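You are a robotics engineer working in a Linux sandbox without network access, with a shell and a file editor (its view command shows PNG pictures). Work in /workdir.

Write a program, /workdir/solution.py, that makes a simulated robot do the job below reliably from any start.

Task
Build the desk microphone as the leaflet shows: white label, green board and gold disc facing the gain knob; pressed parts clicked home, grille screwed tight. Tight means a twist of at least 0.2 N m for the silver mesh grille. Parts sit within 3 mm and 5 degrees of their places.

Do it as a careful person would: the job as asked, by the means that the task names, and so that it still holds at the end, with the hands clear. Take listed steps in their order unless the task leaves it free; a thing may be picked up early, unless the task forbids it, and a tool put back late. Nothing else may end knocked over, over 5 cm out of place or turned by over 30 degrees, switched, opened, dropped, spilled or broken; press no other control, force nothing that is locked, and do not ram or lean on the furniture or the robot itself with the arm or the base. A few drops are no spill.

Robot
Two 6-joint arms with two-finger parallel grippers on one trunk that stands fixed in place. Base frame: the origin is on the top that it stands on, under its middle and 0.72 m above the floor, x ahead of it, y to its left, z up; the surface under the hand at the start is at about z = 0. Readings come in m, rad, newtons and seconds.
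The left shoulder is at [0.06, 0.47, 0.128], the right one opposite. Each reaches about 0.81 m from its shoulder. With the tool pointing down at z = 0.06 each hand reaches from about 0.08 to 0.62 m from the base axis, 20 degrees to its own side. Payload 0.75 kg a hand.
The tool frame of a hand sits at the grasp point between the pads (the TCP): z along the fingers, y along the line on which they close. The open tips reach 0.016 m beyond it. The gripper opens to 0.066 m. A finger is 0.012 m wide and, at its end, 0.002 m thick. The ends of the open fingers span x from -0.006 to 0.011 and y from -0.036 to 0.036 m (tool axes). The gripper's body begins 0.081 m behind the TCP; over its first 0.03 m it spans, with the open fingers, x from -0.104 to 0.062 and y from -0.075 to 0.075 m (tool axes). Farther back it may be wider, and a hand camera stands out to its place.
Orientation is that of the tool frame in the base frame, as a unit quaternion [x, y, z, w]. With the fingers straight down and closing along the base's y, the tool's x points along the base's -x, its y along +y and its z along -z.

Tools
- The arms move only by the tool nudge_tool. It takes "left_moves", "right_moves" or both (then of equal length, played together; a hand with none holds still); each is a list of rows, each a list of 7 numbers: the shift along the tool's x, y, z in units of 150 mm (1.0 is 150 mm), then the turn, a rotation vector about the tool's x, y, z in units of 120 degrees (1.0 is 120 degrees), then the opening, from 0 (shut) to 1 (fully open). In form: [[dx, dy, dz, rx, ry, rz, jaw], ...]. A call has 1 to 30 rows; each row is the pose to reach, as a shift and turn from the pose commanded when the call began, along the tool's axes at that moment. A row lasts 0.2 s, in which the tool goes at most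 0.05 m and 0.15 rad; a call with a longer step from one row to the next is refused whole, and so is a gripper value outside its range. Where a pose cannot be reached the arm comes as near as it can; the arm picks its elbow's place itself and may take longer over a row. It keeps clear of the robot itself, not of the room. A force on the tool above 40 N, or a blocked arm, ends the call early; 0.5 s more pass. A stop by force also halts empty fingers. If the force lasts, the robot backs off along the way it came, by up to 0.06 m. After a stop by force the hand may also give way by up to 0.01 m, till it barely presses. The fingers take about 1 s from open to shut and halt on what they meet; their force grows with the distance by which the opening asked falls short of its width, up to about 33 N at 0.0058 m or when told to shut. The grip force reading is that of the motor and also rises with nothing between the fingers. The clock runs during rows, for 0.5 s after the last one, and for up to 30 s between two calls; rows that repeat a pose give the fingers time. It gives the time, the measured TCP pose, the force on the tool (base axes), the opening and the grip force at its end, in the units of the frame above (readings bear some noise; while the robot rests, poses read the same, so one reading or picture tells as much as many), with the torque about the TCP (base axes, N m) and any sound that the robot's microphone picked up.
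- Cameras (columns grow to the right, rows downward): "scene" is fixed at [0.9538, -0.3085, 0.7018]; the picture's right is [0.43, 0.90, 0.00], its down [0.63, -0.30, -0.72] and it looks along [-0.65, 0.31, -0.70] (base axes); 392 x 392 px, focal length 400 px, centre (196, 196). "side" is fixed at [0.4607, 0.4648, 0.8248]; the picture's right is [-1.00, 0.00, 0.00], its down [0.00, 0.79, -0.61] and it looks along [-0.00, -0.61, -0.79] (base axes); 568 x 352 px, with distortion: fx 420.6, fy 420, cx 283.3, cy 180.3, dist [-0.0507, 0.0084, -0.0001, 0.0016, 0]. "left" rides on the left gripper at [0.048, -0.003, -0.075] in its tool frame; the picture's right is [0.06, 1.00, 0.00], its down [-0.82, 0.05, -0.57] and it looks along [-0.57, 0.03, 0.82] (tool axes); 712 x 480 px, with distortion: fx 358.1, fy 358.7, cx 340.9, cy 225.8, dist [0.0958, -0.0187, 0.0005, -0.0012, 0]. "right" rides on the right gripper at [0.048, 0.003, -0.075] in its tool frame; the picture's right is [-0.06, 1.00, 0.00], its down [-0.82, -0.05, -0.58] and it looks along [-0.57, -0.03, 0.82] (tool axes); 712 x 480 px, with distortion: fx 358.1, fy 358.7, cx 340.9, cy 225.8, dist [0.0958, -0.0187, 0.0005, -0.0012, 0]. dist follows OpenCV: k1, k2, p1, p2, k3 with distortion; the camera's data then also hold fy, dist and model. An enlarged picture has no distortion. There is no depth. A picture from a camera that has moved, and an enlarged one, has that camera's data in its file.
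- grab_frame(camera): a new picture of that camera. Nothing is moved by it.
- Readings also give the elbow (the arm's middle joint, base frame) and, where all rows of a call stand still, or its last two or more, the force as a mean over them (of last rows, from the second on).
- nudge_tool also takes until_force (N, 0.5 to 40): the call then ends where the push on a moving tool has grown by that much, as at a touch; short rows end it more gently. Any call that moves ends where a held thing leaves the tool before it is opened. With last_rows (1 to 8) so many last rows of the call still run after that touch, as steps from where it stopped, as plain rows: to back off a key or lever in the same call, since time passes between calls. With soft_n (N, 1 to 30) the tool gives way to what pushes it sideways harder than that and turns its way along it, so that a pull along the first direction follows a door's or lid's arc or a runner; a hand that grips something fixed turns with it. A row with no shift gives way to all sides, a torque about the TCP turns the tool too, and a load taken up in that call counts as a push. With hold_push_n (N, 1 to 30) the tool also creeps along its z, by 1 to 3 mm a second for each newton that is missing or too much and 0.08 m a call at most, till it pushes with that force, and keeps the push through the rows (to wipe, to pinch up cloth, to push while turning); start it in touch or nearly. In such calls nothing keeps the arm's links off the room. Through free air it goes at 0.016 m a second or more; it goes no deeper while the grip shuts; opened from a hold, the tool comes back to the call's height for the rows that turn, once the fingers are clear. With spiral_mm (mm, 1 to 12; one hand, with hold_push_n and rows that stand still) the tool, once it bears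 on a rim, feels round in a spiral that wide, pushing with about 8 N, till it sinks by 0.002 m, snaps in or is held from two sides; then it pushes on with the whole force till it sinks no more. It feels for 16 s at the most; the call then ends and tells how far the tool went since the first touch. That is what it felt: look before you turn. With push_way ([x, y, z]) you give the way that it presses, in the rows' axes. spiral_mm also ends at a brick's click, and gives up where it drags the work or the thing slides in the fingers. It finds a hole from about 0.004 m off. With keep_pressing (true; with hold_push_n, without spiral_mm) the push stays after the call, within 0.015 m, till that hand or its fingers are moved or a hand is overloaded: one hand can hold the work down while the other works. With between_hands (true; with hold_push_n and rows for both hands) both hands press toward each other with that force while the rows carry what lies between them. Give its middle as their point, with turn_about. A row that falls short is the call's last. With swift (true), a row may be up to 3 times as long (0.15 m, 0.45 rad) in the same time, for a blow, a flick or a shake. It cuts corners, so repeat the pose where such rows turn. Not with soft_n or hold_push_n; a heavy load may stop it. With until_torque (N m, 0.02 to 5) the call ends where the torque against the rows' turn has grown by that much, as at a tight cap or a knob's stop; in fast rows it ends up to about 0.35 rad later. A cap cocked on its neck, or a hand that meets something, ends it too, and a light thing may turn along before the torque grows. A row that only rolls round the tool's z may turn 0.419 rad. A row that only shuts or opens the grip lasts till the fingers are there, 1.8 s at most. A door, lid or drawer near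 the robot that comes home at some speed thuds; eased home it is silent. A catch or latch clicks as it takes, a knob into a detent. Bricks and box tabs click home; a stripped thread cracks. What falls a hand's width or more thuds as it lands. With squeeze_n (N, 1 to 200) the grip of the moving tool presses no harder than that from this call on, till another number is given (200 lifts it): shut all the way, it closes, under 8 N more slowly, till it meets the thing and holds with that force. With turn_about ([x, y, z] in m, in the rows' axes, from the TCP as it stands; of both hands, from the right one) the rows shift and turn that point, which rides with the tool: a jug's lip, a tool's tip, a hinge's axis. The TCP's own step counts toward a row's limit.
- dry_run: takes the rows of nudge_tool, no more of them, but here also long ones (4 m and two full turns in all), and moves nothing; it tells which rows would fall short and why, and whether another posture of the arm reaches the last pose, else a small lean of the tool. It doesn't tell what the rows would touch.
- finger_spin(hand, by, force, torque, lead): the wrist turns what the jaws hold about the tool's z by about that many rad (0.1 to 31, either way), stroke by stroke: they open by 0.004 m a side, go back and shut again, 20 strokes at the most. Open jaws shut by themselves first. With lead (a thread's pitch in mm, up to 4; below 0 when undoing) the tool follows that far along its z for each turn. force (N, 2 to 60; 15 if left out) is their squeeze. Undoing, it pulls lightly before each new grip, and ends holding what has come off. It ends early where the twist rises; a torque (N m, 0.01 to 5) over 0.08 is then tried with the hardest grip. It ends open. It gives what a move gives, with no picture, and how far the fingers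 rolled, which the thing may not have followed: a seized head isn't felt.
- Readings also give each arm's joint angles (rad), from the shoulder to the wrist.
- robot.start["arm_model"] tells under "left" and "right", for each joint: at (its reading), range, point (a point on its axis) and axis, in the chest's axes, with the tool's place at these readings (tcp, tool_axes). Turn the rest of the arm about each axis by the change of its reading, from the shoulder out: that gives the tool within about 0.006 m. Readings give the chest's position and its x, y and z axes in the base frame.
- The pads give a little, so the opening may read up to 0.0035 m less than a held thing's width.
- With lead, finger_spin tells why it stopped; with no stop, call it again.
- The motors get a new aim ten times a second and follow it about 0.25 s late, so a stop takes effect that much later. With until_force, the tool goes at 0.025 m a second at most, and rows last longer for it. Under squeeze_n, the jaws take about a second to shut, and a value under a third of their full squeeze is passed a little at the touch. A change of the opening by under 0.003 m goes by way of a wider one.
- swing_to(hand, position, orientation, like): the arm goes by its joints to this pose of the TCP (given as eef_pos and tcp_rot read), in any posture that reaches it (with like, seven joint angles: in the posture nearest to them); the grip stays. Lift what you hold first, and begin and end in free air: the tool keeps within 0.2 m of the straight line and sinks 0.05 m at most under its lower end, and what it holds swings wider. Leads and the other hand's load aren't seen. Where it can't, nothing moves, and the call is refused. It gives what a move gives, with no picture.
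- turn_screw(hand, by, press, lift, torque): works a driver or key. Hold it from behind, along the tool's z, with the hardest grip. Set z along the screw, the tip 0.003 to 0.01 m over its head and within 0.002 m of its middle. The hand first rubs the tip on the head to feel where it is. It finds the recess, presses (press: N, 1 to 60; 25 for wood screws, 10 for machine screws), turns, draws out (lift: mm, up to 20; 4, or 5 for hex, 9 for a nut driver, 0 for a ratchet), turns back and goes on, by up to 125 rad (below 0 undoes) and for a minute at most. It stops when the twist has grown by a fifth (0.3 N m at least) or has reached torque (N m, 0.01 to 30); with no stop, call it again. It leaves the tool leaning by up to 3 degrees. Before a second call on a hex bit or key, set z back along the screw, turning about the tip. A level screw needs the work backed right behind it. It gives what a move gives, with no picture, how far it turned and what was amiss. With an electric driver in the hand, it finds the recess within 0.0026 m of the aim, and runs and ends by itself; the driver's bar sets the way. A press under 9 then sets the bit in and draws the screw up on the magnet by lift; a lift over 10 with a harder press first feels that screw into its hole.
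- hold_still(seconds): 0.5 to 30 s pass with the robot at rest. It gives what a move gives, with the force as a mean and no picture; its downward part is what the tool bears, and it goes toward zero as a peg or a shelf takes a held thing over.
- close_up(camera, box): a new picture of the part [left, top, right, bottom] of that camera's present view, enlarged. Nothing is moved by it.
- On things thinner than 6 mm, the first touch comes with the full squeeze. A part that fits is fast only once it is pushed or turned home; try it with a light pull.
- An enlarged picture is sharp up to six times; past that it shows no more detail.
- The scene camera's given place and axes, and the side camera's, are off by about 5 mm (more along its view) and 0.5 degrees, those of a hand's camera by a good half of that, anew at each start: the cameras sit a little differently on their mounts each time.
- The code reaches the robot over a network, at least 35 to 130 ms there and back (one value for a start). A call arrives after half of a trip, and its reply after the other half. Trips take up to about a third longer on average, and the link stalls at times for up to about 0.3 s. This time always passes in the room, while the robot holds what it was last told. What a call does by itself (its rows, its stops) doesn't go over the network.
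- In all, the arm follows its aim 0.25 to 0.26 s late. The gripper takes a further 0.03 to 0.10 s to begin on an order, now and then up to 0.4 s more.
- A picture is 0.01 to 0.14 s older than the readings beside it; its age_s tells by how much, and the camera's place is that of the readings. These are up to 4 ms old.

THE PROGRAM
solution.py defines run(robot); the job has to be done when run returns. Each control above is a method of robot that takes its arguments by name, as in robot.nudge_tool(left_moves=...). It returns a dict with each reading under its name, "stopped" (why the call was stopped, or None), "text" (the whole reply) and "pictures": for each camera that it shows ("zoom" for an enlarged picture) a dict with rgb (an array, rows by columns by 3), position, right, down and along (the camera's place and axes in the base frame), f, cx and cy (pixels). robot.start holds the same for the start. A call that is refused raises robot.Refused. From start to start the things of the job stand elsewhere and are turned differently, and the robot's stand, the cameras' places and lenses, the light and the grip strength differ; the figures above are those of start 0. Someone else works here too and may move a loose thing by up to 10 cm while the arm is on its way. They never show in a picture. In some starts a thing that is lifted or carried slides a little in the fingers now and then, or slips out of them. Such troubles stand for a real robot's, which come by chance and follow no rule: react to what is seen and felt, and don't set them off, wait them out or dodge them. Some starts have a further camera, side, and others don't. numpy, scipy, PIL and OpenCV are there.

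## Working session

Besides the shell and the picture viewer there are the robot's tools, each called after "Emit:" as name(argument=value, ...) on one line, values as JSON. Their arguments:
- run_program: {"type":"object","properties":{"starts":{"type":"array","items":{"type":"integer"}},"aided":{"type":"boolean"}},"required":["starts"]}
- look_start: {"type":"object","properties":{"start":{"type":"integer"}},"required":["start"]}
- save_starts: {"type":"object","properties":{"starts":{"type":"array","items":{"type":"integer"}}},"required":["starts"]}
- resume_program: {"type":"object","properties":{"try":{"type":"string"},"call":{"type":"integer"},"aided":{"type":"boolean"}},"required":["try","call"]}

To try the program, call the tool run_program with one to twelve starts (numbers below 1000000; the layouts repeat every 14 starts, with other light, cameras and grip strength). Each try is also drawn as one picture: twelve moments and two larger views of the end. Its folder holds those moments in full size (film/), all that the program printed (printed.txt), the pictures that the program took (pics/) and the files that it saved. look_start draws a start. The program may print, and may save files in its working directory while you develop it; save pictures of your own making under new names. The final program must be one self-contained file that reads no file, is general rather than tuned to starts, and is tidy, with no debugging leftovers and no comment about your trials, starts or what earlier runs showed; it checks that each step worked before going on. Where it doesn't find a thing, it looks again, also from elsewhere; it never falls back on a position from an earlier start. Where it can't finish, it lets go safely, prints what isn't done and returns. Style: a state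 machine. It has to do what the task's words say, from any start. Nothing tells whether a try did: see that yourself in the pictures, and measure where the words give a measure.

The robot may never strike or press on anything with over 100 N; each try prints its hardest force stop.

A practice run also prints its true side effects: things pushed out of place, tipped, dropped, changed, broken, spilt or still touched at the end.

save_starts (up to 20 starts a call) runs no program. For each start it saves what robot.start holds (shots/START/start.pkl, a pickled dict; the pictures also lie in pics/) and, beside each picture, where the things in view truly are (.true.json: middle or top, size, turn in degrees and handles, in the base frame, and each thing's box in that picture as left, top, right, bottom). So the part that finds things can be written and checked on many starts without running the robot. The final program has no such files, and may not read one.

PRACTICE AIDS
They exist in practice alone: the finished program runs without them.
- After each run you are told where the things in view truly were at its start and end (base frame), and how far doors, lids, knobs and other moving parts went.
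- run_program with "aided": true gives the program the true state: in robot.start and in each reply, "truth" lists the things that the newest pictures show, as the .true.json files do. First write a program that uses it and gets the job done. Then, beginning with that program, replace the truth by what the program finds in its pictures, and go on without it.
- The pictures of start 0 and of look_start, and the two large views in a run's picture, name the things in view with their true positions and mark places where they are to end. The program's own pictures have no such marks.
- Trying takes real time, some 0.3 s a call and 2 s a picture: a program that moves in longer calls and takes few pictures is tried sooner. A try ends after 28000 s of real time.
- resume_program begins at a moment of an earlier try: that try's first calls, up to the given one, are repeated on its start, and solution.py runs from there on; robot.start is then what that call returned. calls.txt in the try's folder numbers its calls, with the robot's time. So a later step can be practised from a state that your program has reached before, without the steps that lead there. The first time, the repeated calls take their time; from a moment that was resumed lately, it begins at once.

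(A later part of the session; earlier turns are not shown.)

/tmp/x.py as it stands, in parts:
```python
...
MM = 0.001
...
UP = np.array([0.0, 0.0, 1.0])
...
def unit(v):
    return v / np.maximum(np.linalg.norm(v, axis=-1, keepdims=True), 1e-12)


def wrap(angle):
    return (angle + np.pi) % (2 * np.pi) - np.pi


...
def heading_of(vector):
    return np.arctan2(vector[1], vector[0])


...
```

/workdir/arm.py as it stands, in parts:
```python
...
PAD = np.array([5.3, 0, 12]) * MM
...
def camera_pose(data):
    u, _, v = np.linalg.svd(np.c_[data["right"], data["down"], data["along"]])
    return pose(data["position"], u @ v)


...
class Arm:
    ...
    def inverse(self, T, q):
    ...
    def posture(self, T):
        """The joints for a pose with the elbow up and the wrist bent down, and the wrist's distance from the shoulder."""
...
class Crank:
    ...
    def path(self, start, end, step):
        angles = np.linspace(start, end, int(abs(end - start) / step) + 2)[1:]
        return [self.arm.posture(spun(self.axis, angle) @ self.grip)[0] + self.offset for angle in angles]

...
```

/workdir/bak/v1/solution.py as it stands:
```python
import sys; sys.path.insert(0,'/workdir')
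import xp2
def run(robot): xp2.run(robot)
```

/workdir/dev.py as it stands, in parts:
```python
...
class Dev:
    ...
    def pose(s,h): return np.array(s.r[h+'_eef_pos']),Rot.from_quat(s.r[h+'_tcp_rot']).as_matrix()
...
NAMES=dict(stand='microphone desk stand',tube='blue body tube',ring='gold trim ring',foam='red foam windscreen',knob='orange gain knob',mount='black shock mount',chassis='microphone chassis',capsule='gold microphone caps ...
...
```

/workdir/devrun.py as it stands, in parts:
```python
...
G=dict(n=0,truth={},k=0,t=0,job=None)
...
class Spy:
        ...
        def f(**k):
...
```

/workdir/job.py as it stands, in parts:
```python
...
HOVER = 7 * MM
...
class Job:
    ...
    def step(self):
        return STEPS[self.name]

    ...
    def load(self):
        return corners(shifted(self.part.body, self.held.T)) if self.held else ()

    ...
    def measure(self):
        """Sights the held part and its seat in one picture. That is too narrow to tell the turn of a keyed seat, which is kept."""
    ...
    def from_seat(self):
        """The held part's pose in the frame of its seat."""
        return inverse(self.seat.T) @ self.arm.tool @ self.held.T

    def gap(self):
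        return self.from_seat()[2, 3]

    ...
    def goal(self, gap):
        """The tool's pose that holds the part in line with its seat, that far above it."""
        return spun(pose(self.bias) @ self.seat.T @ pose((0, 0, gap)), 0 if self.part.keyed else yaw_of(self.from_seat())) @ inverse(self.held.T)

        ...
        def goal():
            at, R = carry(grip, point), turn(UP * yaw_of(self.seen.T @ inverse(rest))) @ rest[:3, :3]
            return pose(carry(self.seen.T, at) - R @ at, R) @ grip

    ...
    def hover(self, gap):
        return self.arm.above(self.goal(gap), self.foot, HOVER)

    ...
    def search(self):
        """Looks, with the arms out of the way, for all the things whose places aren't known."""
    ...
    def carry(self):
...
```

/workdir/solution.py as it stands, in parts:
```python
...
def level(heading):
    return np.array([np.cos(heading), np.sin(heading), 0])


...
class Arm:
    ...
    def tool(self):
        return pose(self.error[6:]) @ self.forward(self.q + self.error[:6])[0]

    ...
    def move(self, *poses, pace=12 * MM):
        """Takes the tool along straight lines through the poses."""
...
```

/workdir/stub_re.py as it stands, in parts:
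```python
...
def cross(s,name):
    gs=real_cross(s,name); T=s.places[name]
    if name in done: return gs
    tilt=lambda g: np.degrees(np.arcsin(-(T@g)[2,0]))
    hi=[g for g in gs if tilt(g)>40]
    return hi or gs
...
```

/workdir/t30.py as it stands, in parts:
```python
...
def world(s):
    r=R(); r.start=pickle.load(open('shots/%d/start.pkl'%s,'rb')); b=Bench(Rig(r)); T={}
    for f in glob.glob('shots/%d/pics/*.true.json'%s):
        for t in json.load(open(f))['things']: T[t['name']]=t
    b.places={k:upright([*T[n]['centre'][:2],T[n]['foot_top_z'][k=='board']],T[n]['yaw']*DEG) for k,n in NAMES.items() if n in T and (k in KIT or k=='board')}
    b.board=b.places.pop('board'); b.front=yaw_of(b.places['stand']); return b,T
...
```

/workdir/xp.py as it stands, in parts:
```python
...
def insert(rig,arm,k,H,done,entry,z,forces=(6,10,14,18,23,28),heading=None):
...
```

View /workdir/pics/m.png

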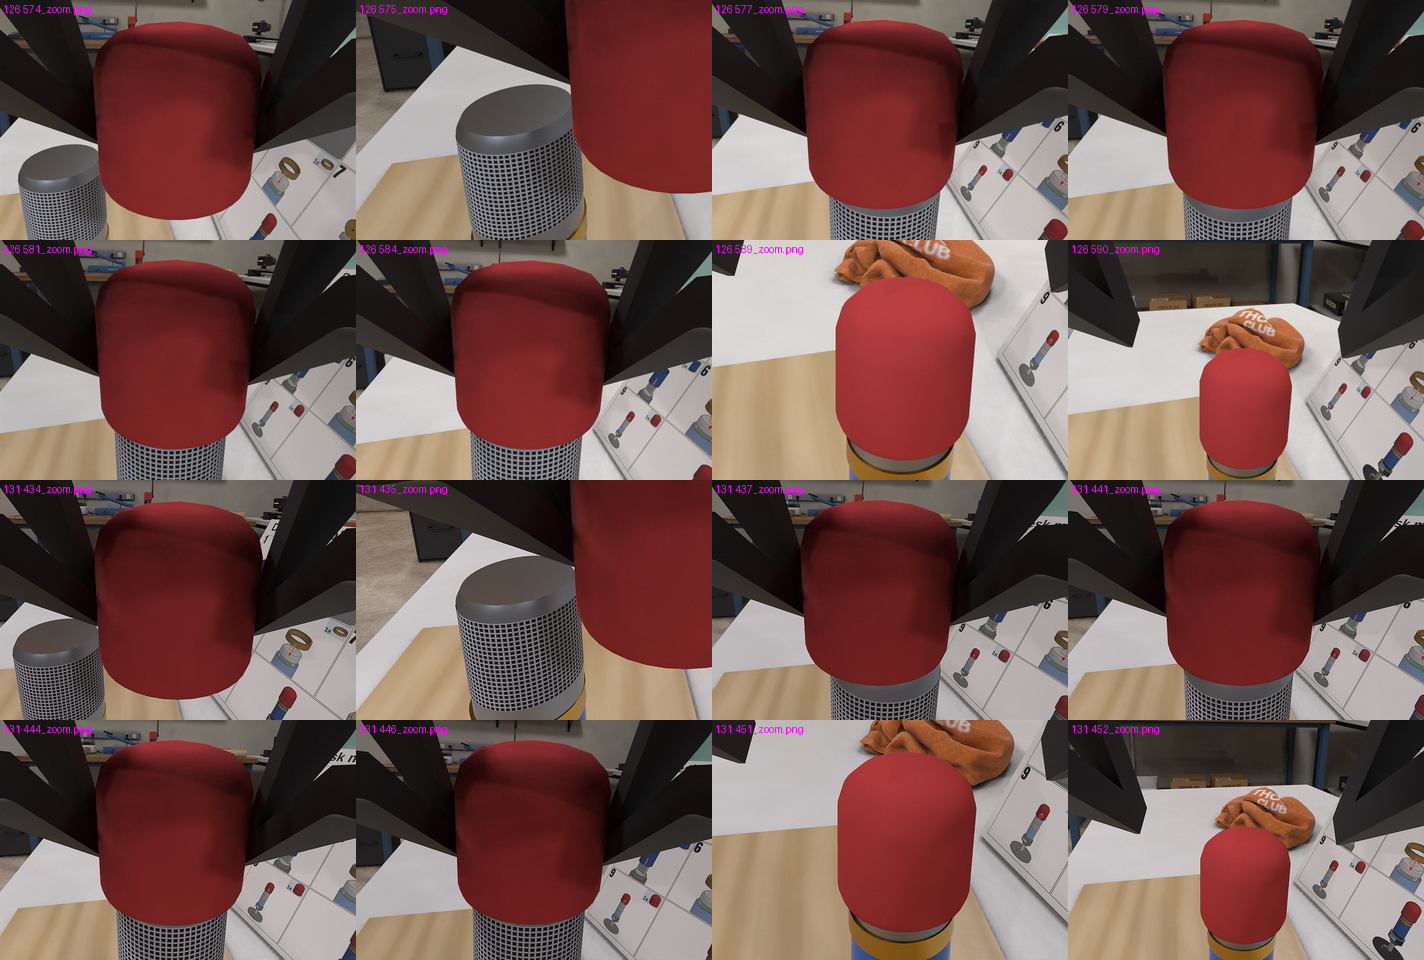

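```bash
cd /workdir && for d in runs/045_start* runs/034_start* runs/043_start6*; do [ -f $d/log.txt ] || continue; echo "== $d"; awk '/STATE carry \[.foam/{p=1} p' $d/log.txt | grep -E "REL|STATE|SETBACK|TRUTH|SAID" | cut -c1-150 | grep -v "STATE \(advance\|finish\|inspect\|release\)" | head -16; done | head -150
```

```text
== runs/045_start100
392 t618 STATE carry ['foam'] left
  REL -1.1 -4.7 51.3 0.6 0.1 -0.0 c0 F [ 2. -3.  1.] w 0.0568 true z 50 xy [-3. -4.] tilt 1
398 t632 STATE align ['foam'] left
  REL 0.3 0.6 50.7 0.3 0.2 -0.0 c0 F [ 4. -7.  4.] w 0.0568 true z 50 xy [-1.  1.] tilt 0
400 t634 STATE enter ['foam'] left
  REL -0.1 1.0 43.7 -0.0 -0.3 0.0 c0 F [-2.  4.  1.] w 0.0568 true z 42 xy [-1.  1.] tilt 1
402 t637 STATE press ['foam'] left
  REL 1.2 -0.0 32.1 0.6 0.5 -0.0 c0 F [-4.  8. -3.] w 0.0568 true z 31 xy [ 1. -1.] tilt 0
  REL 1.5 -0.3 12.8 0.4 0.2 -0.0 c0 F [-3.  4. -2.] w 0.0568 true z 12 xy [0. 0.] tilt 1
  REL 0.8 0.2 6.5 -0.2 0.5 0.0 c0 F [-5.  8. -3.] w 0.0568 true z 6 xy [0. 0.] tilt 1
  REL 0.1 0.0 2.0 -0.3 0.3 0.0 c0 F [-2.  6.  2.] w 0.0568 true z 1 xy [-1. -0.] tilt 1
  REL 0.9 0.2 0.6 -0.5 0.1 0.0 c0 F [ 1. -1.  6.] w 0.0568 true z -1 xy [-1.  1.] tilt 1
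418 t660 STATE choose [] left [0.359, -0.073, 0.037] 134.0
== runs/045_start102
423 t610 STATE carry ['foam'] left
  REL 2.6 -1.4 46.5 0.5 -0.0 0.0 c0 F [-1.  2. -2.] w 0.0566 true z 47 xy [ 1. -1.] tilt 1
429 t623 STATE align ['foam'] left
  REL -0.0 0.3 52.6 0.1 0.3 -0.0 c0 F [ 5. -8.  5.] w 0.0566 true z 52 xy [-1.  1.] tilt 0
  REL 0.2 0.0 50.5 -0.1 -0.1 0.0 c0 F [ 10. -17.   4.] w 0.0566 true z 50 xy [-1.  1.] tilt 0
433 t627 STATE enter ['foam'] left
  REL -0.4 0.5 43.3 -0.2 -0.5 0.0 c0 F [ 1. -1.  6.] w 0.0566 true z 42 xy [-2.  1.] tilt 1
435 t630 STATE press ['foam'] left
  REL 0.7 -0.4 27.3 0.1 0.4 -0.0 c0 F [ 2. -1. -0.] w 0.0566 true z 27 xy [0. 0.] tilt 0
  REL 1.5 -0.2 14.2 0.7 0.3 -0.0 c0 F [-2.  3. -3.] w 0.0566 true z 12 xy [0. 0.] tilt 1
  REL 0.7 -0.5 3.3 -0.0 1.0 0.0 c0 F [ 2. -2.  2.] w 0.0566 true z 3 xy [0. 0.] tilt 1
  REL 0.2 -0.1 0.3 -0.1 0.6 0.0 c0 F [-6. 12. -4.] w 0.0566 true z 0 xy [-1.  1.] tilt 0
  REL 0.4 -0.2 0.3 -0.0 0.2 0.0 c0 F [-5.  9.  4.] w 0.0566 true z 0 xy [0. 0.] tilt 0
451 t650 STATE choose [] left [0.371, -0.083, 0.037] 133.0
== runs/045_start104
430 t644 STATE carry ['foam'] left
  REL -2.3 0.5 52.2 -0.7 0.3 0.0 c0 F [-0.  1. -2.] w 0.0568 true z 51 xy [-1. -0.] tilt 1
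435 t654 STATE align ['foam'] left
  REL -0.9 -0.4 52.3 -0.9 0.7 0.0 c0 F [-0. -1.  1.] w 0.0568 true z 51 xy [ 0. -1.] tilt 1
  REL -0.4 0.9 52.7 -0.0 0.5 0.0 c0 F [ 1. -0. -1.] w 0.0568 true z 49 xy [0. 0.] tilt 1
443 t662 STATE enter ['foam'] left
  REL 0.2 -0.5 44.6 0.6 -0.1 0.0 c0 F [-4.  8.  2.] w 0.0568 true z 42 xy [ 1. -2.] tilt 1
  REL 0.2 1.3 40.5 2.5 -0.1 0.0 c0 F [ 1. -2.  3.] w 0.0568 true z 37 xy [ 0. -1.] tilt 3
447 t667 STATE press ['foam'] left
  REL -0.6 0.9 24.8 -0.2 0.3 0.0 c0 F [ 1. -1. -0.] w 0.0568 true z 23 xy [0. 0.] tilt 1
  REL -0.1 -0.6 9.7 -1.7 0.1 0.0 c0 F [0. 0. 2.] w 0.0568 true z 9 xy [ 1. -1.] tilt 1
  REL -0.4 -0.9 5.5 -1.5 -0.1 0.0 c0 F [-2.  4.  6.] w 0.0568 true z 5 xy [ 0. -1.] tilt 1
  REL -0.3 1.2 1.2 0.8 0.3 -0.0 c0 F [-1.  4. -4.] w 0.0568 true z 0 xy [ 1. -1.] tilt 2
461 t687 STATE choose [] left [0.292, -0.001, 0.037] 43.0
== runs/045_start105
530 t727 STATE carry ['foam'] left
  REL -0.9 -3.0 49.7 0.1 -0.2 0.0 c0 F [-0.  1. -2.] w 0.0567 true z 49 xy [-2. -4.] tilt 0
536 t739 STATE align ['foam'] left
  REL -0.5 0.1 43.8 0.9 0.4 -0.0 c0 F [-2.  4. -2.] w 0.0567 true z 45 xy [-1. -0.] tilt 1
541 t744 STATE enter ['foam'] left
  REL -1.7 0.2 43.0 0.9 0.9 -0.0 c0 F [-0.  2.  0.] w 0.0567 true z 44 xy [-3. -0.] tilt 1
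543 t745 STATE press ['foam'] left
  REL 2.2 -0.1 28.6 0.4 0.8 -0.0 c0 F [-6. 12. -6.] w 0.0567 true z 31 xy [1. 0.] tilt 0
  REL 0.2 -0.5 9.6 -0.2 0.2 0.0 c0 F [-0. -1.  0.] w 0.0567 true z 9 xy [0. 0.] tilt 1
  REL 1.1 -0.6 0.7 -0.4 -0.4 0.0 c0 F [-6. 10. -3.] w 0.0567 true z -1 xy [0. 0.] tilt 2
  REL 0.2 0.0 0.5 0.2 0.1 -0.0 c0 F [ 1. -0. 10.] w 0.0567 true z -1 xy [-1. -0.] tilt 1
557 t763 STATE choose [] left [0.372, -0.07, 0.037] 134.0
== runs/045_start106
393 t582 STATE carry ['foam'] left
  REL -0.6 -4.4 49.9 -0.1 0.2 0.0 c0 F [ 3. -4.  1.] w 0.0561 true z 49 xy [-2. -4.] tilt 0
399 t595 STATE align ['foam'] left
  REL 0.4 -0.7 50.0 0.1 0.1 -0.0 c0 F [-3.  5. -2.] w 0.0561 true z 49 xy [-1. -1.] tilt 0
401 t597 STATE enter ['foam'] left
  REL -0.6 -0.2 46.5 -0.0 -0.1 0.0 c0 F [ 1. -1.  4.] w 0.0561 true z 46 xy [-1. -0.] tilt 0
  REL 1.9 -0.1 36.5 -0.3 -1.7 0.0 c0 F [ 2. -4.  6.] w 0.0561 true z 34 xy [-0.  0.] tilt 2
405 t602 STATE press ['foam'] left
  REL 0.4 -0.2 17.0 0.1 0.1 -0.0 c0 F [ 1.  0. -2.] w 0.0561 true z 16 xy [-1. -1.] tilt 0
  REL -0.0 -0.1 3.9 0.6 0.3 -0.0 c0 F [ 1. -3.  0.] w 0.0561 true z 3 xy [-1. -1.] tilt 0
  REL 0.2 0.0 0.6 0.6 0.1 -0.0 c0 F [-4.  7.  0.] w 0.0561 true z 0 xy [-1. -0.] tilt 0
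  REL 0.3 -0.1 0.6 0.4 0.3 -0.0 c0 F [ 0. -1.  8.] w 0.0561 true z 0 xy [-1. -0.] tilt 0
419 t621 STATE choose [] left [0.363, -0.073, 0.037] 134.0
== runs/045_start107
402 t606 STATE carry ['foam'] left
  REL -0.4 0.5 53.1 -0.4 -0.1 0.0 c0 F [ 0. -2.  1.] w 0.0561 true z 50 xy [0. 0.] tilt 1
407 t615 STATE align ['foam'] left
  REL 0.6 1.0 51.0 -0.7 0.6 0.0 c0 F [ 0. -2.  1.] w 0.0561 true z 48 xy [1. 1.] tilt 1
412 t620 STATE enter ['foam'] left
  REL 0.5 -0.6 45.1 -0.5 0.0 0.0 c0 F [-4.  7.  2.] w 0.0561 true z 43 xy [ 1. -1.] tilt 0
  REL 0.2 1.3 41.9 0.5 0.0 -0.0 c0 F [ 1. -1.  2.] w 0.0561 true z 40 xy [1. 1.] tilt 1
416 t625 STATE press ['foam'] left
  REL 0.4 0.6 28.0 -0.7 0.4 0.0 c0 F [ 2. -3.  1.] w 0.0561 true z 25 xy [1. 1.] tilt 1
  REL 0.4 -0.6 9.6 -1.3 0.6 0.0 c0 F [ 1. -3.  2.] w 0.0561 true z 9 xy [ 1. -1.] tilt 1
  REL 0.4 -0.8 2.4 -0.8 0.7 0.0 c0 F [-5.  8.  2.] w 0.0561 true z 2 xy [ 1. -1.] tilt 0
  REL 0.9 0.4 0.4 0.2 0.3 -0.0 c0 F [-1.  4. -3.] w 0.0561 true z 0 xy [1. 0.] tilt 1
430 t644 STATE choose [] left [0.296, 0.012, 0.037] 44.0
== runs/045_start108
377 t602 STATE carry ['foam'] left
  REL -0.6 0.7 52.5 -0.7 0.3 0.0 c0 F [-0.  2. -2.] w 0.0568 true z 51 xy [-1.  1.] tilt 1
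382 t611 STATE align ['foam'] left
  REL 0.3 2.2 50.6 -0.1 0.3 0.0 c0 F [-2.  2. -3.] w 0.0568 true z 50 xy [0. 1.] tilt 0
  REL -0.2 1.2 51.2 -0.4 0.4 0.0 c0 F [ 0. -2. -0.] w 0.0568 true z 50 xy [0. 1.] tilt 1
392 t621 STATE enter ['foam'] left
  REL -0.1 0.1 42.7 0.5 -0.1 0.0 c0 F [0. 3. 2.] w 0.0568 true z 42 xy [-1. -1.] tilt 0
394 t624 STATE press ['foam'] left
  REL -0.1 0.8 25.4 -0.6 0.2 0.0 c0 F [-0.  2. -1.] w 0.0568 true z 25 xy [1. 1.] tilt 1
  REL 0.5 -0.4 11.1 -1.2 0.7 0.0 c0 F [-0. -3.  2.] w 0.0568 true z 10 xy [0. 0.] tilt 1
  REL 0.4 -0.3 0.3 -0.6 0.3 0.0 c0 F [-3.  5. -0.] w 0.0568 true z 0 xy [0. 0.] tilt 0
  REL 0.7 0.1 0.4 -0.7 0.0 0.0 c0 F [-1.  2.  6.] w 0.0568 true z 0 xy [0. 0.] tilt 0
408 t644 STATE choose [] left [0.296, 0.01, 0.037] 45.0
== runs/045_start109
458 t676 STATE carry ['foam'] left
  REL -1.0 -1.1 49.1 0.0 -0.2 0.0 c0 F [-0. -1. -2.] w 0.0562 true z 48 xy [-2. -1.] tilt 1
464 t690 STATE align ['foam'] left
  REL 1.0 0.2 46.2 -0.3 0.2 0.0 c0 F [  6. -11.   4.] w 0.0562 true z 45 xy [ 0. -0.] tilt 1
  REL 0.6 0.3 45.4 -0.2 0.5 0.0 c0 F [ 1. -1.  0.] w 0.0562 true z 46 xy [-1.  1.] tilt 1
468 t694 STATE enter ['foam'] left
  REL 0.7 0.4 41.8 -0.4 0.3 0.0 c0 F [ 1. -1.  3.] w 0.0562 true z 42 xy [-0.  1.] tilt 1
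470 t696 STATE press ['foam'] left
  REL 1.0 -0.3 22.4 -0.2 0.2 0.0 c0 F [ 1. -0.  0.] w 0.0562 true z 23 xy [ 0. -0.] tilt 1
  REL -0.3 0.4 7.3 0.5 0.9 -0.0 c0 F [ 3. -5.  2.] w 0.0562 true z 8 xy [-1.  1.] tilt 0
  REL -0.1 0.3 1.7 0.5 0.4 -0.0 c0 F [-4.  7. -1.] w 0.0562 true z 1 xy [-1. -0.] tilt 1
  REL 0.5 -0.1 0.3 0.1 0.7 -0.0 c0 F [-4.  9.  1.] w 0.0562 true z -1 xy [ 0. -0.] tilt 1
484 t716 STATE choose [] left [0.349, -0.068, 0.037] 134.0
== runs/045_start111
450 t642 STATE carry ['foam'] left
  REL 0.7 -0.7 49.7 -0.3 0.2 0.0 c0 F [-1. -0. -2.] w 0.0559 true z 48 xy [ 1. -1.] tilt 0
455 t653 STATE align ['foam'] left
  REL 0.2 1.0 49.3 -0.1 0.2 0.0 c0 F [ 1.  1. -1.] w 0.0559 true z 48 xy [-1.  1.] tilt 0
457 t655 STATE enter ['foam'] left
  REL -0.4 0.2 43.3 0.4 -0.0 0.0 c0 F [ 1. -1.  4.] w 0.0559 true z 42 xy [-1. -1.] tilt 0
459 t657 STATE press ['foam'] left
  REL -0.4 0.7 25.9 -0.0 -0.4 0.0 c0 F [ 3. -5.  2.] w 0.0559 true z 25 xy [-1.  0.] tilt 0
  REL -1.0 0.4 7.4 -1.5 -0.3 0.0 c0 F [ 2. -3.  1.] w 0.0559 true z 7 xy [-1.  1.] tilt 1
  REL -0.9 -0.3 0.4 -1.3 -0.7 0.0 c0 F [-3.  6.  1.] w 0.0559 true z 0 xy [-1. -1.] tilt 0
  REL -0.5 1.1 0.8 -0.4 -0.6 0.0 c0 F [-3.  4.  1.] w 0.0559 true z -1 xy [-1.  1.] tilt 1
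473 t675 STATE choose [] left [0.273, -0.015, 0.037] 47.0
== runs/034_start12
391 t586 STATE carry ['foam'] left
  REL 2.3 0.9 46.1 0.1 -0.1 0.0 c0 F [-1.  1. -4.] w 0.0562 true z 44 xy [3. 2.] tilt 0
397 t598 STATE align ['foam'] left
  REL 0.7 -0.8 53.0 0.1 0.3 -0.0 c0 F [ 3. -6.  4.] w 0.0562 true z 50 xy [ 1. -1.] tilt 0
399 t601 STATE enter ['foam'] left
  REL -0.3 0.1 41.4 -0.2 -0.5 0.0 c0 F [-3.  5. -0.] w 0.0562 true z 38 xy [-1.  1.] tilt 1
401 t603 STATE press ['foam'] left
  REL 1.2 0.7 19.1 -0.1 -0.2 0.0 c0 F [-0.  1. -2.] w 0.0562 true z 17 xy [1. 1.] tilt 0
  REL -0.1 -0.0 2.9 0.5 1.2 -0.0 c0 F [-4.  5. -4.] w 0.0562 true z 2 xy [0. 0.] tilt 0
  REL 1.1 0.5 6.0 0.1 0.5 -0.0 c0 F [-1.  3. -1.] w 0.0562 true z 5 xy [1. 0.] tilt 0
  REL 0.2 0.4 2.8 -0.1 0.6 0.0 c0 F [-0. -1.  3.] w 0.0562 true z 2 xy [0. 0.] tilt 1
  REL 1.1 0.4 0.6 -0.7 0.1 0.0 c0 F [-0.  4.  4.] w 0.0562 true z -1 xy [1. 1.] tilt 1
417 t622 STATE choose [] left [0.369, -0.068, 0.037] 130.0
== runs/034_start15
418 t638 STATE carry ['foam'] left
  REL 0.2 -0.8 50.6 -1.2 0.1 0.0 c0 F [ 5. -5.  4.] w 0.057 true z 49 xy [ 1. -1.] tilt 1
423 t648 STATE align ['foam'] left
  REL -0.2 -0.6 54.9 -0.7 0.2 0.0 c0 F [ 2. -2.  1.] w 0.057 true z 52 xy [0. 0.] tilt 1
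  REL 0.4 0.8 54.3 -0.6 0.4 0.0 c0 F [ 2. -2. -1.] w 0.057 true z 51 xy [1. 1.] tilt 1
430 t654 STATE enter ['foam'] left
  REL 0.2 -0.6 40.4 1.1 -0.0 0.0 c0 F [-6.  9. -3.] w 0.057 true z 37 xy [ 0. -1.] tilt 1
432 t657 STATE press ['foam'] left
  REL -0.3 -0.2 24.7 -0.4 0.2 0.0 c0 F [ 1. -2. -1.] w 0.057 true z 21 xy [0. 0.] tilt 1
```

```bash
cd /workdir && for d in runs/045_start* runs/034_start*; do [ -f $d/log.txt ] || continue; python3 - "$d" <<'EOF'
import sys,re,numpy as np
d=sys.argv[1]; last=None; out=[]; prev=None
for l in open(d+'/log.txt'):
    m=re.search(r"STATE choose \[(.*?)\] \w+ \[([-\d.]+), ([-\d.]+), [\d.]+\] ([-\d.]+)",l)
    if m:
        p=np.array([float(m[2])*1e3,float(m[3])*1e3,float(m[4])])
        if last is not None and abs(p-last).max()>0: out.append('%s:%s'%(prev,(p-last).round().astype(int).tolist()))
        last=p; prev=m[1].strip("'")
print(d[5:],' '.join(out))
EOF
done; cat runs/045_start102/calls.txt | sed -n '420,436p'; ls runs/045_start102/st | tail -8
```

```text
045_start100 knob:[-1, -1, 0] tube:[0, 1, 0] capsule:[0, -1, 0] grille:[0, 1, 0] grille:[-1, 0, -1]
045_start102 knob:[-3, 0, -2] grille:[0, -1, -2]
045_start104 mount:[0, -1, 0] grille:[-1, -1, -1]
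045_start105 knob:[-1, -1, 0] grille:[-1, -1, 0]
045_start106 knob:[0, -1, 0] grille:[-1, 0, 0]
045_start107 knob:[-1, 0, 0] ring:[1, 0, 0] capsule:[0, 1, 0] grille:[-2, 0, -1]
045_start108 grille:[1, 2, 1]
045_start109 knob:[-1, -1, -1] grille:[-1, -1, 0]
045_start111 knob:[0, 0, -1] grille:[-1, -1, 0]
034_start12 tube:[0, 1, 0] capsule:[0, -1, 0] grille:[0, -4, -4]
034_start15 tube:[0, -1, 0] grille:[0, 0, -1]
034_start17 knob:[-1, -1, 0]
034_start20 knob:[1, 0, 0] ring:[0, 1, 0] grille:[0, -1, 0]
034_start21 knob:[-1, -1, 0] grille:[-1, -1, -1]
034_start23 knob:[-1, 0, 0]
034_start24 grille:[-1, 3, 0]
034_start5 mount:[0, -1, 0] grille:[-1, -3, -3]
420 606.5 s close_up
421 608.0 s nudge_tool
422 610.0 s nudge_tool
423 610.0 s close_up
424 616.5 s nudge_tool
425 618.8 s nudge_tool
426 618.9 s close_up
427 619.3 s close_up
428 622.8 s nudge_tool
429 622.8 s close_up
430 625.4 s nudge_tool
431 625.4 s close_up
432 627.3 s nudge_tool
433 627.4 s close_up
434 629.8 s nudge_tool
435 629.8 s close_up
436 632.4 s nudge_tool
0405.pkl
0408.pkl
0412.pkl
0423.pkl
0429.pkl
0435.pkl
0448.pkl
0451.pkl
```

View /workdir/start0/pics/000_scene.png

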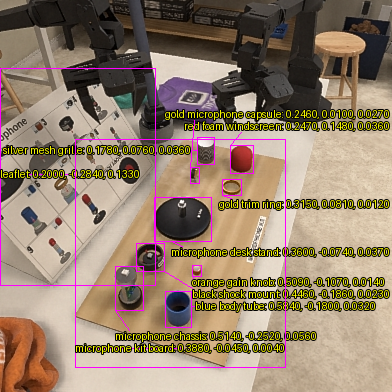

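```bash
cd /workdir && cat > t53.py <<'EOF'
import glob,json,os
from t30 import *
np.set_printoptions(linewidth=220,suppress=True,precision=1)
b,_=world(0); arm=b.rig.arms['left']
for s in (126,131,132,133,124,128,129,134,125,135,127):
    fs=sorted(glob.glob('runs/054_start%d/pics/*_zoom.json'%s),key=lambda f:int(os.path.basename(f).split('_')[0]))[-12:-2]
    Ts=[camera_pose(json.load(open(f)))@inverse(arm.read_mount) for f in fs]
    out=unit((Ts[-1][:3,3]-arm.shoulder)*(1,1,0)); side=np.cross(UP,out); R=np.c_[out,side,UP]
    P=[carry(T,PAD)@R/MM for T in Ts]; i0=max(i for i in range(1,len(P)) if np.hypot(*(P[i]-P[i-1])[:2])>30)
    print(s,'reach %.3f'%arm.posture(Ts[-1])[1],'head %.0f'%np.degrees(wrap(heading_of(-Ts[-1][:3,0])-heading_of(out))),' '.join(str(p-P[i0]) for p in P[i0:]))
EOF
python3 t53.py
```

```text
126 reach 0.560 head -6 [0. 0. 0.] [-1.2 -2.4  3.5] [ 0.4 -2.2 -3. ] [-0.2 -2.2 -2.5]
131 reach 0.536 head -4 [0. 0. 0.] [ 0.2 -3.9  0.2] [ 1.9 -3.7 -6.3] [ 1.1 -4.7 -6. ]
132 reach 0.462 head 16 [0. 0. 0.] [0.4 1.8 4.4] [ 3.1  2.4 -6.4] [ 2.9  2.8 -7.8]
133 reach 0.548 head 6 [0. 0. 0.] [ 1.3 -1.   4.2] [ 3.7 -0.8 -4.4] [ 2.9 -0.2 -5.2]
124 reach 0.525 head 5 [0. 0. 0.] [-0.9 -1.1 -1.6] [ 0.3 -1.4 -5.9] [ -2.1  -0.3 -15.3] [ -1.6  -0.1 -35.1] [ -2.2   0.5 -44.2] [ -0.7   0.8 -47.2] [ -1.9   0.4 -50.2]
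128 reach 0.534 head -2 [0. 0. 0.] [-0.7 -3.7 -0.2] [ 1.3 -3.8 -7.1] [  0.1  -3.6 -12.9] [ -0.4  -3.2 -28.5] [ -0.4  -3.4 -46.2] [  0.5  -3.2 -52.3] [  0.9  -3.6 -52.3]
129 reach 0.546 head 7 [0. 0. 0.] [-0.  -4.4  0.2] [ 1.7 -3.8 -3.7] [ -0.   -3.9 -13.2] [  0.9  -3.7 -30.7] [  0.3  -3.1 -43.3] [  0.7  -3.6 -46.4] [  0.4  -3.8 -49. ]
134 reach 0.538 head -4 [0. 0. 0.] [ 0.2 -2.9 -0. ] [ 1.1 -2.8 -6.7] [ -0.3  -3.1 -24.3] [ -0.9  -2.4 -43.9] [ -0.6  -2.5 -49. ] [ -0.7  -2.7 -49.3]Traceback (most recent call last):
  File "/workdir/t53.py", line 9, in <module>
    P=[carry(T,PAD)@R/MM for T in Ts]; i0=max(i for i in range(1,len(P)) if np.hypot(*(P[i]-P[i-1])[:2])>30)
                                          ~~~^^^^^^^^^^^^^^^^^^^^^^^^^^^^^^^^^^^^^^^^^^^^^^^^^^^^^^^^^^^^^^^
ValueError: max() iterable argument is empty
```

```bash
cd /workdir; cat > xp6.py <<'EOF'
import sys; sys.path.insert(0,'/workdir')
import devrun, pickle, time
from job import *
from dev import NAMES
def run(robot):
    devrun.LOG=open('log.txt','w'); G=devrun.G
    job,state,g=pickle.load(open('/workdir/runs/045_start102/st/0429.pkl','rb')); G.update(g); G['dump']=0; job.rig.robot=devrun.Spy(robot); job.bench.tried=[]; G['job']=job
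    s=job; a=s.arm; rng=np.random.default_rng(1); t0=time.time()
    stand=lambda: np.r_[np.array(G['truth'][NAMES['stand']]['centre'][:2])*1e3,G['truth'][NAMES['stand']]['yaw']]
    for i in range(21):
        lean=(0,1.2,2.2)[i%3]*MM; s.gates=[46.5*MM]; s.catches=0; s.bias=np.zeros(3); st0=stand()
        try:
            st=s.align
            while st.__name__!='press': st=st()
            out=level(heading_of(a.tool[:3,3]-a.shoulder)); row=[]
            rel=lambda: '%.1f(%.1f)'%(s.gap()/MM,(s.seat.T[:3,:2]@s.from_seat()[:2,3])@out/MM)
            row.append(rel())
            for k in range(2):
                a.move(pose(-lean*out)@s.hover(max(0,s.gap()-HOVER-0.016)),pace=6*MM); s.measure(); row.append(rel())
            print(lean/MM,'c%d'%s.catches,' '.join(row),(stand()-st0).round())
            a.move(s.goal(0.05),s.goal(0.066),pace=6*MM); s.measure()
            a.move(pose([*rng.normal(0,8*MM,2),0])@s.goal(0.07))
            a.move(s.goal(s.step.way_in),s.hover(46.5*MM)); s.measure()
        except Setback as e:
            print(i,e); break
        if time.time()-t0>600: break
EOF
cp xp6.py solution.py
```

```text
(no output)
```

Emit:
resume_program(try="045_start102", call=429, aided=true)

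```text
start 102: the program crashed; ended at 623 s after 0 calls; force stops 0; side effects: dm foam is still touched; picture: runs/055_start102/film.png
truly, at the start (base frame, m): microphone desk stand middle [0.374, -0.082, 0.037], turned 137.0 degrees; blue body tube middle [0.601, -0.182, 0.032], turned 137.0 degrees; gold trim ring middle [0.325, 0.071, 0.012], turned 137.0 degrees; red foam windscreen middle [0.255, 0.136, 0.036], turned 137.0 degrees; orange gain knob middle [0.524, -0.111, 0.014], turned 137.0 degrees; black shock mount middle [0.463, -0.192, 0.023], turned 137.0 degrees; microphone chassis middle [0.533, -0.256, 0.056], turned 137.0 degrees; gold microphone capsule middle [0.257, -0.002, 0.027], turned 137.0 degrees; silver mesh grille middle [0.187, 0.062, 0.036], turned 137.0 degrees; leaflet middle [0.247, -0.323, 0.133], turned 138.0 degrees; orange t-shirt middle [0.573, -0.514, 0.028], its own corners (two of the hem, then the upper outer ends) [[0.684, -0.469, 0.002], [0.53, -0.476, 0.001], [0.558, -0.475, 0.017], [0.657, -0.544, 0.001]], the middle of its top edge [0.509, -0.546, 0.006], 21% lying open; microphone kit board middle [0.401, -0.053, 0.004], turned 137.0 degrees
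truly, at the end (base frame, m): microphone desk stand middle [0.371, -0.083, 0.037], turned 133.0 degrees; blue body tube middle [0.371, -0.084, 0.124], turned 73.0 degrees; gold trim ring middle [0.371, -0.084, 0.154], turned -139.0 degrees; red foam windscreen middle [0.371, -0.082, 0.245], turned -104.0 degrees; orange gain knob middle [0.401, -0.056, 0.032], turned 139.0 degrees; black shock mount middle [0.371, -0.083, 0.073], turned 133.0 degrees; microphone chassis middle [0.371, -0.083, 0.126], turned 133.0 degrees; gold microphone capsule middle [0.371, -0.083, 0.187], turned 133.0 degrees; silver mesh grille middle [0.371, -0.083, 0.188], turned -25.0 degrees; microphone kit board middle [0.401, -0.053, 0.004], turned 137.0 degrees; leaflet middle [0.247, -0.323, 0.133], turned 138.0 degrees; orange t-shirt middle [0.573, -0.514, 0.028], its own corners (two of the hem, then the upper outer ends) [[0.684, -0.469, 0.002], [0.53, -0.476, 0.001], [0.558, -0.475, 0.017], [0.657, -0.544, 0.001]], the middle of its top edge [0.509, -0.546, 0.006], 21% lying open
Traceback (most recent call last):
  File "solution.py", line 14, in run
    while st.__name__!='press': st=st()
                                   ~~^^
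  File "/workdir/devrun.py", line 67, in g
    if name in('examine','rearrange','choose','carry','align','screw','grasp','recover','inspect','press'): pickle.dump((s,name,{k:v for k,v in G.items() if k!='job'}),open('st/%04d.pkl'%G['n'],'wb'))
                                                                                                                                                                        ~~~~^^^^^^^^^^^^^^^^^^^^^^^^^^^
FileNotFoundError: [Errno 2] No such file or directory: 'st/0429.pkl'
```

```bash
cd /workdir && sed -i "s/^    devrun.LOG=open('log.txt','w');/    devrun.os.makedirs('st',exist_ok=True); devrun.LOG=open('log.txt','w');/" xp6.py && cp xp6.py solution.py
```

```text
(no output)
```

Emit:
resume_program(try="045_start102", call=429, aided=true)

```text
start 102: the program ran to its end; ended at 766 s after 131 calls; force stops 0; side effects: dm foam is still touched; picture: runs/056_start102/film.png
truly, at the start (base frame, m): microphone desk stand middle [0.374, -0.082, 0.037], turned 137.0 degrees; blue body tube middle [0.601, -0.182, 0.032], turned 137.0 degrees; gold trim ring middle [0.325, 0.071, 0.012], turned 137.0 degrees; red foam windscreen middle [0.255, 0.136, 0.036], turned 137.0 degrees; orange gain knob middle [0.524, -0.111, 0.014], turned 137.0 degrees; black shock mount middle [0.463, -0.192, 0.023], turned 137.0 degrees; microphone chassis middle [0.533, -0.256, 0.056], turned 137.0 degrees; gold microphone capsule middle [0.257, -0.002, 0.027], turned 137.0 degrees; silver mesh grille middle [0.187, 0.062, 0.036], turned 137.0 degrees; leaflet middle [0.247, -0.323, 0.133], turned 138.0 degrees; orange t-shirt middle [0.573, -0.514, 0.028], its own corners (two of the hem, then the upper outer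 ends) [[0.684, -0.469, 0.002], [0.53, -0.476, 0.001], [0.558, -0.475, 0.017], [0.657, -0.544, 0.001]], the middle of its top edge [0.509, -0.546, 0.006], 21% lying open; microphone kit board middle [0.401, -0.053, 0.004], turned 137.0 degrees
truly, at the end (base frame, m): microphone desk stand middle [0.371, -0.083, 0.037], turned 133.0 degrees; blue body tube middle [0.371, -0.083, 0.124], turned 73.0 degrees; gold trim ring middle [0.371, -0.083, 0.154], turned -139.0 degrees; red foam windscreen middle [0.37, -0.082, 0.25], turned -99.0 degrees; orange gain knob middle [0.4, -0.056, 0.032], turned 139.0 degrees; black shock mount middle [0.371, -0.083, 0.073], turned 133.0 degrees; microphone chassis middle [0.371, -0.083, 0.126], turned 133.0 degrees; silver mesh grille middle [0.371, -0.083, 0.188], turned -25.0 degrees; microphone kit board middle [0.4, -0.053, 0.004], turned 137.0 degrees; leaflet middle [0.247, -0.323, 0.133], turned 138.0 degrees; orange t-shirt middle [0.573, -0.514, 0.028], its own corners (two of the hem, then the upper outer ends) [[0.684, -0.469, 0.002], [0.53, -0.476, 0.001], [0.558, -0.475, 0.017], [0.657, -0.544, 0.001]], the middle of its top edge [0.509, -0.546, 0.006], 21% lying open
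0.0 c0 35.9(-1.6) 19.9(-1.5) 0.7(-0.8) [0. 0. 0.]
1.2 c0 43.4(0.5) 44.1(0.3) 38.5(-1.8) [0. 0. 0.]
2.2 c0 43.1(0.4) 42.1(-2.8) 30.0(-1.2) [0. 0. 0.]
0.0 c0 43.2(0.8) 43.6(0.8) 42.8(0.6) [0. 0. 0.]
1.2 c0 43.5(0.2) 27.8(-1.2) 12.5(-0.2) [0. 0. 0.]
2.2 c0 42.8(0.6) 31.1(-1.5) 18.0(-1.2) [0. 0. 0.]
0.0 c0 43.3(0.8) 42.5(0.8) 31.5(-1.2) [0. 0. 0.]
7 the foam windscreen has slid in the fingers
```

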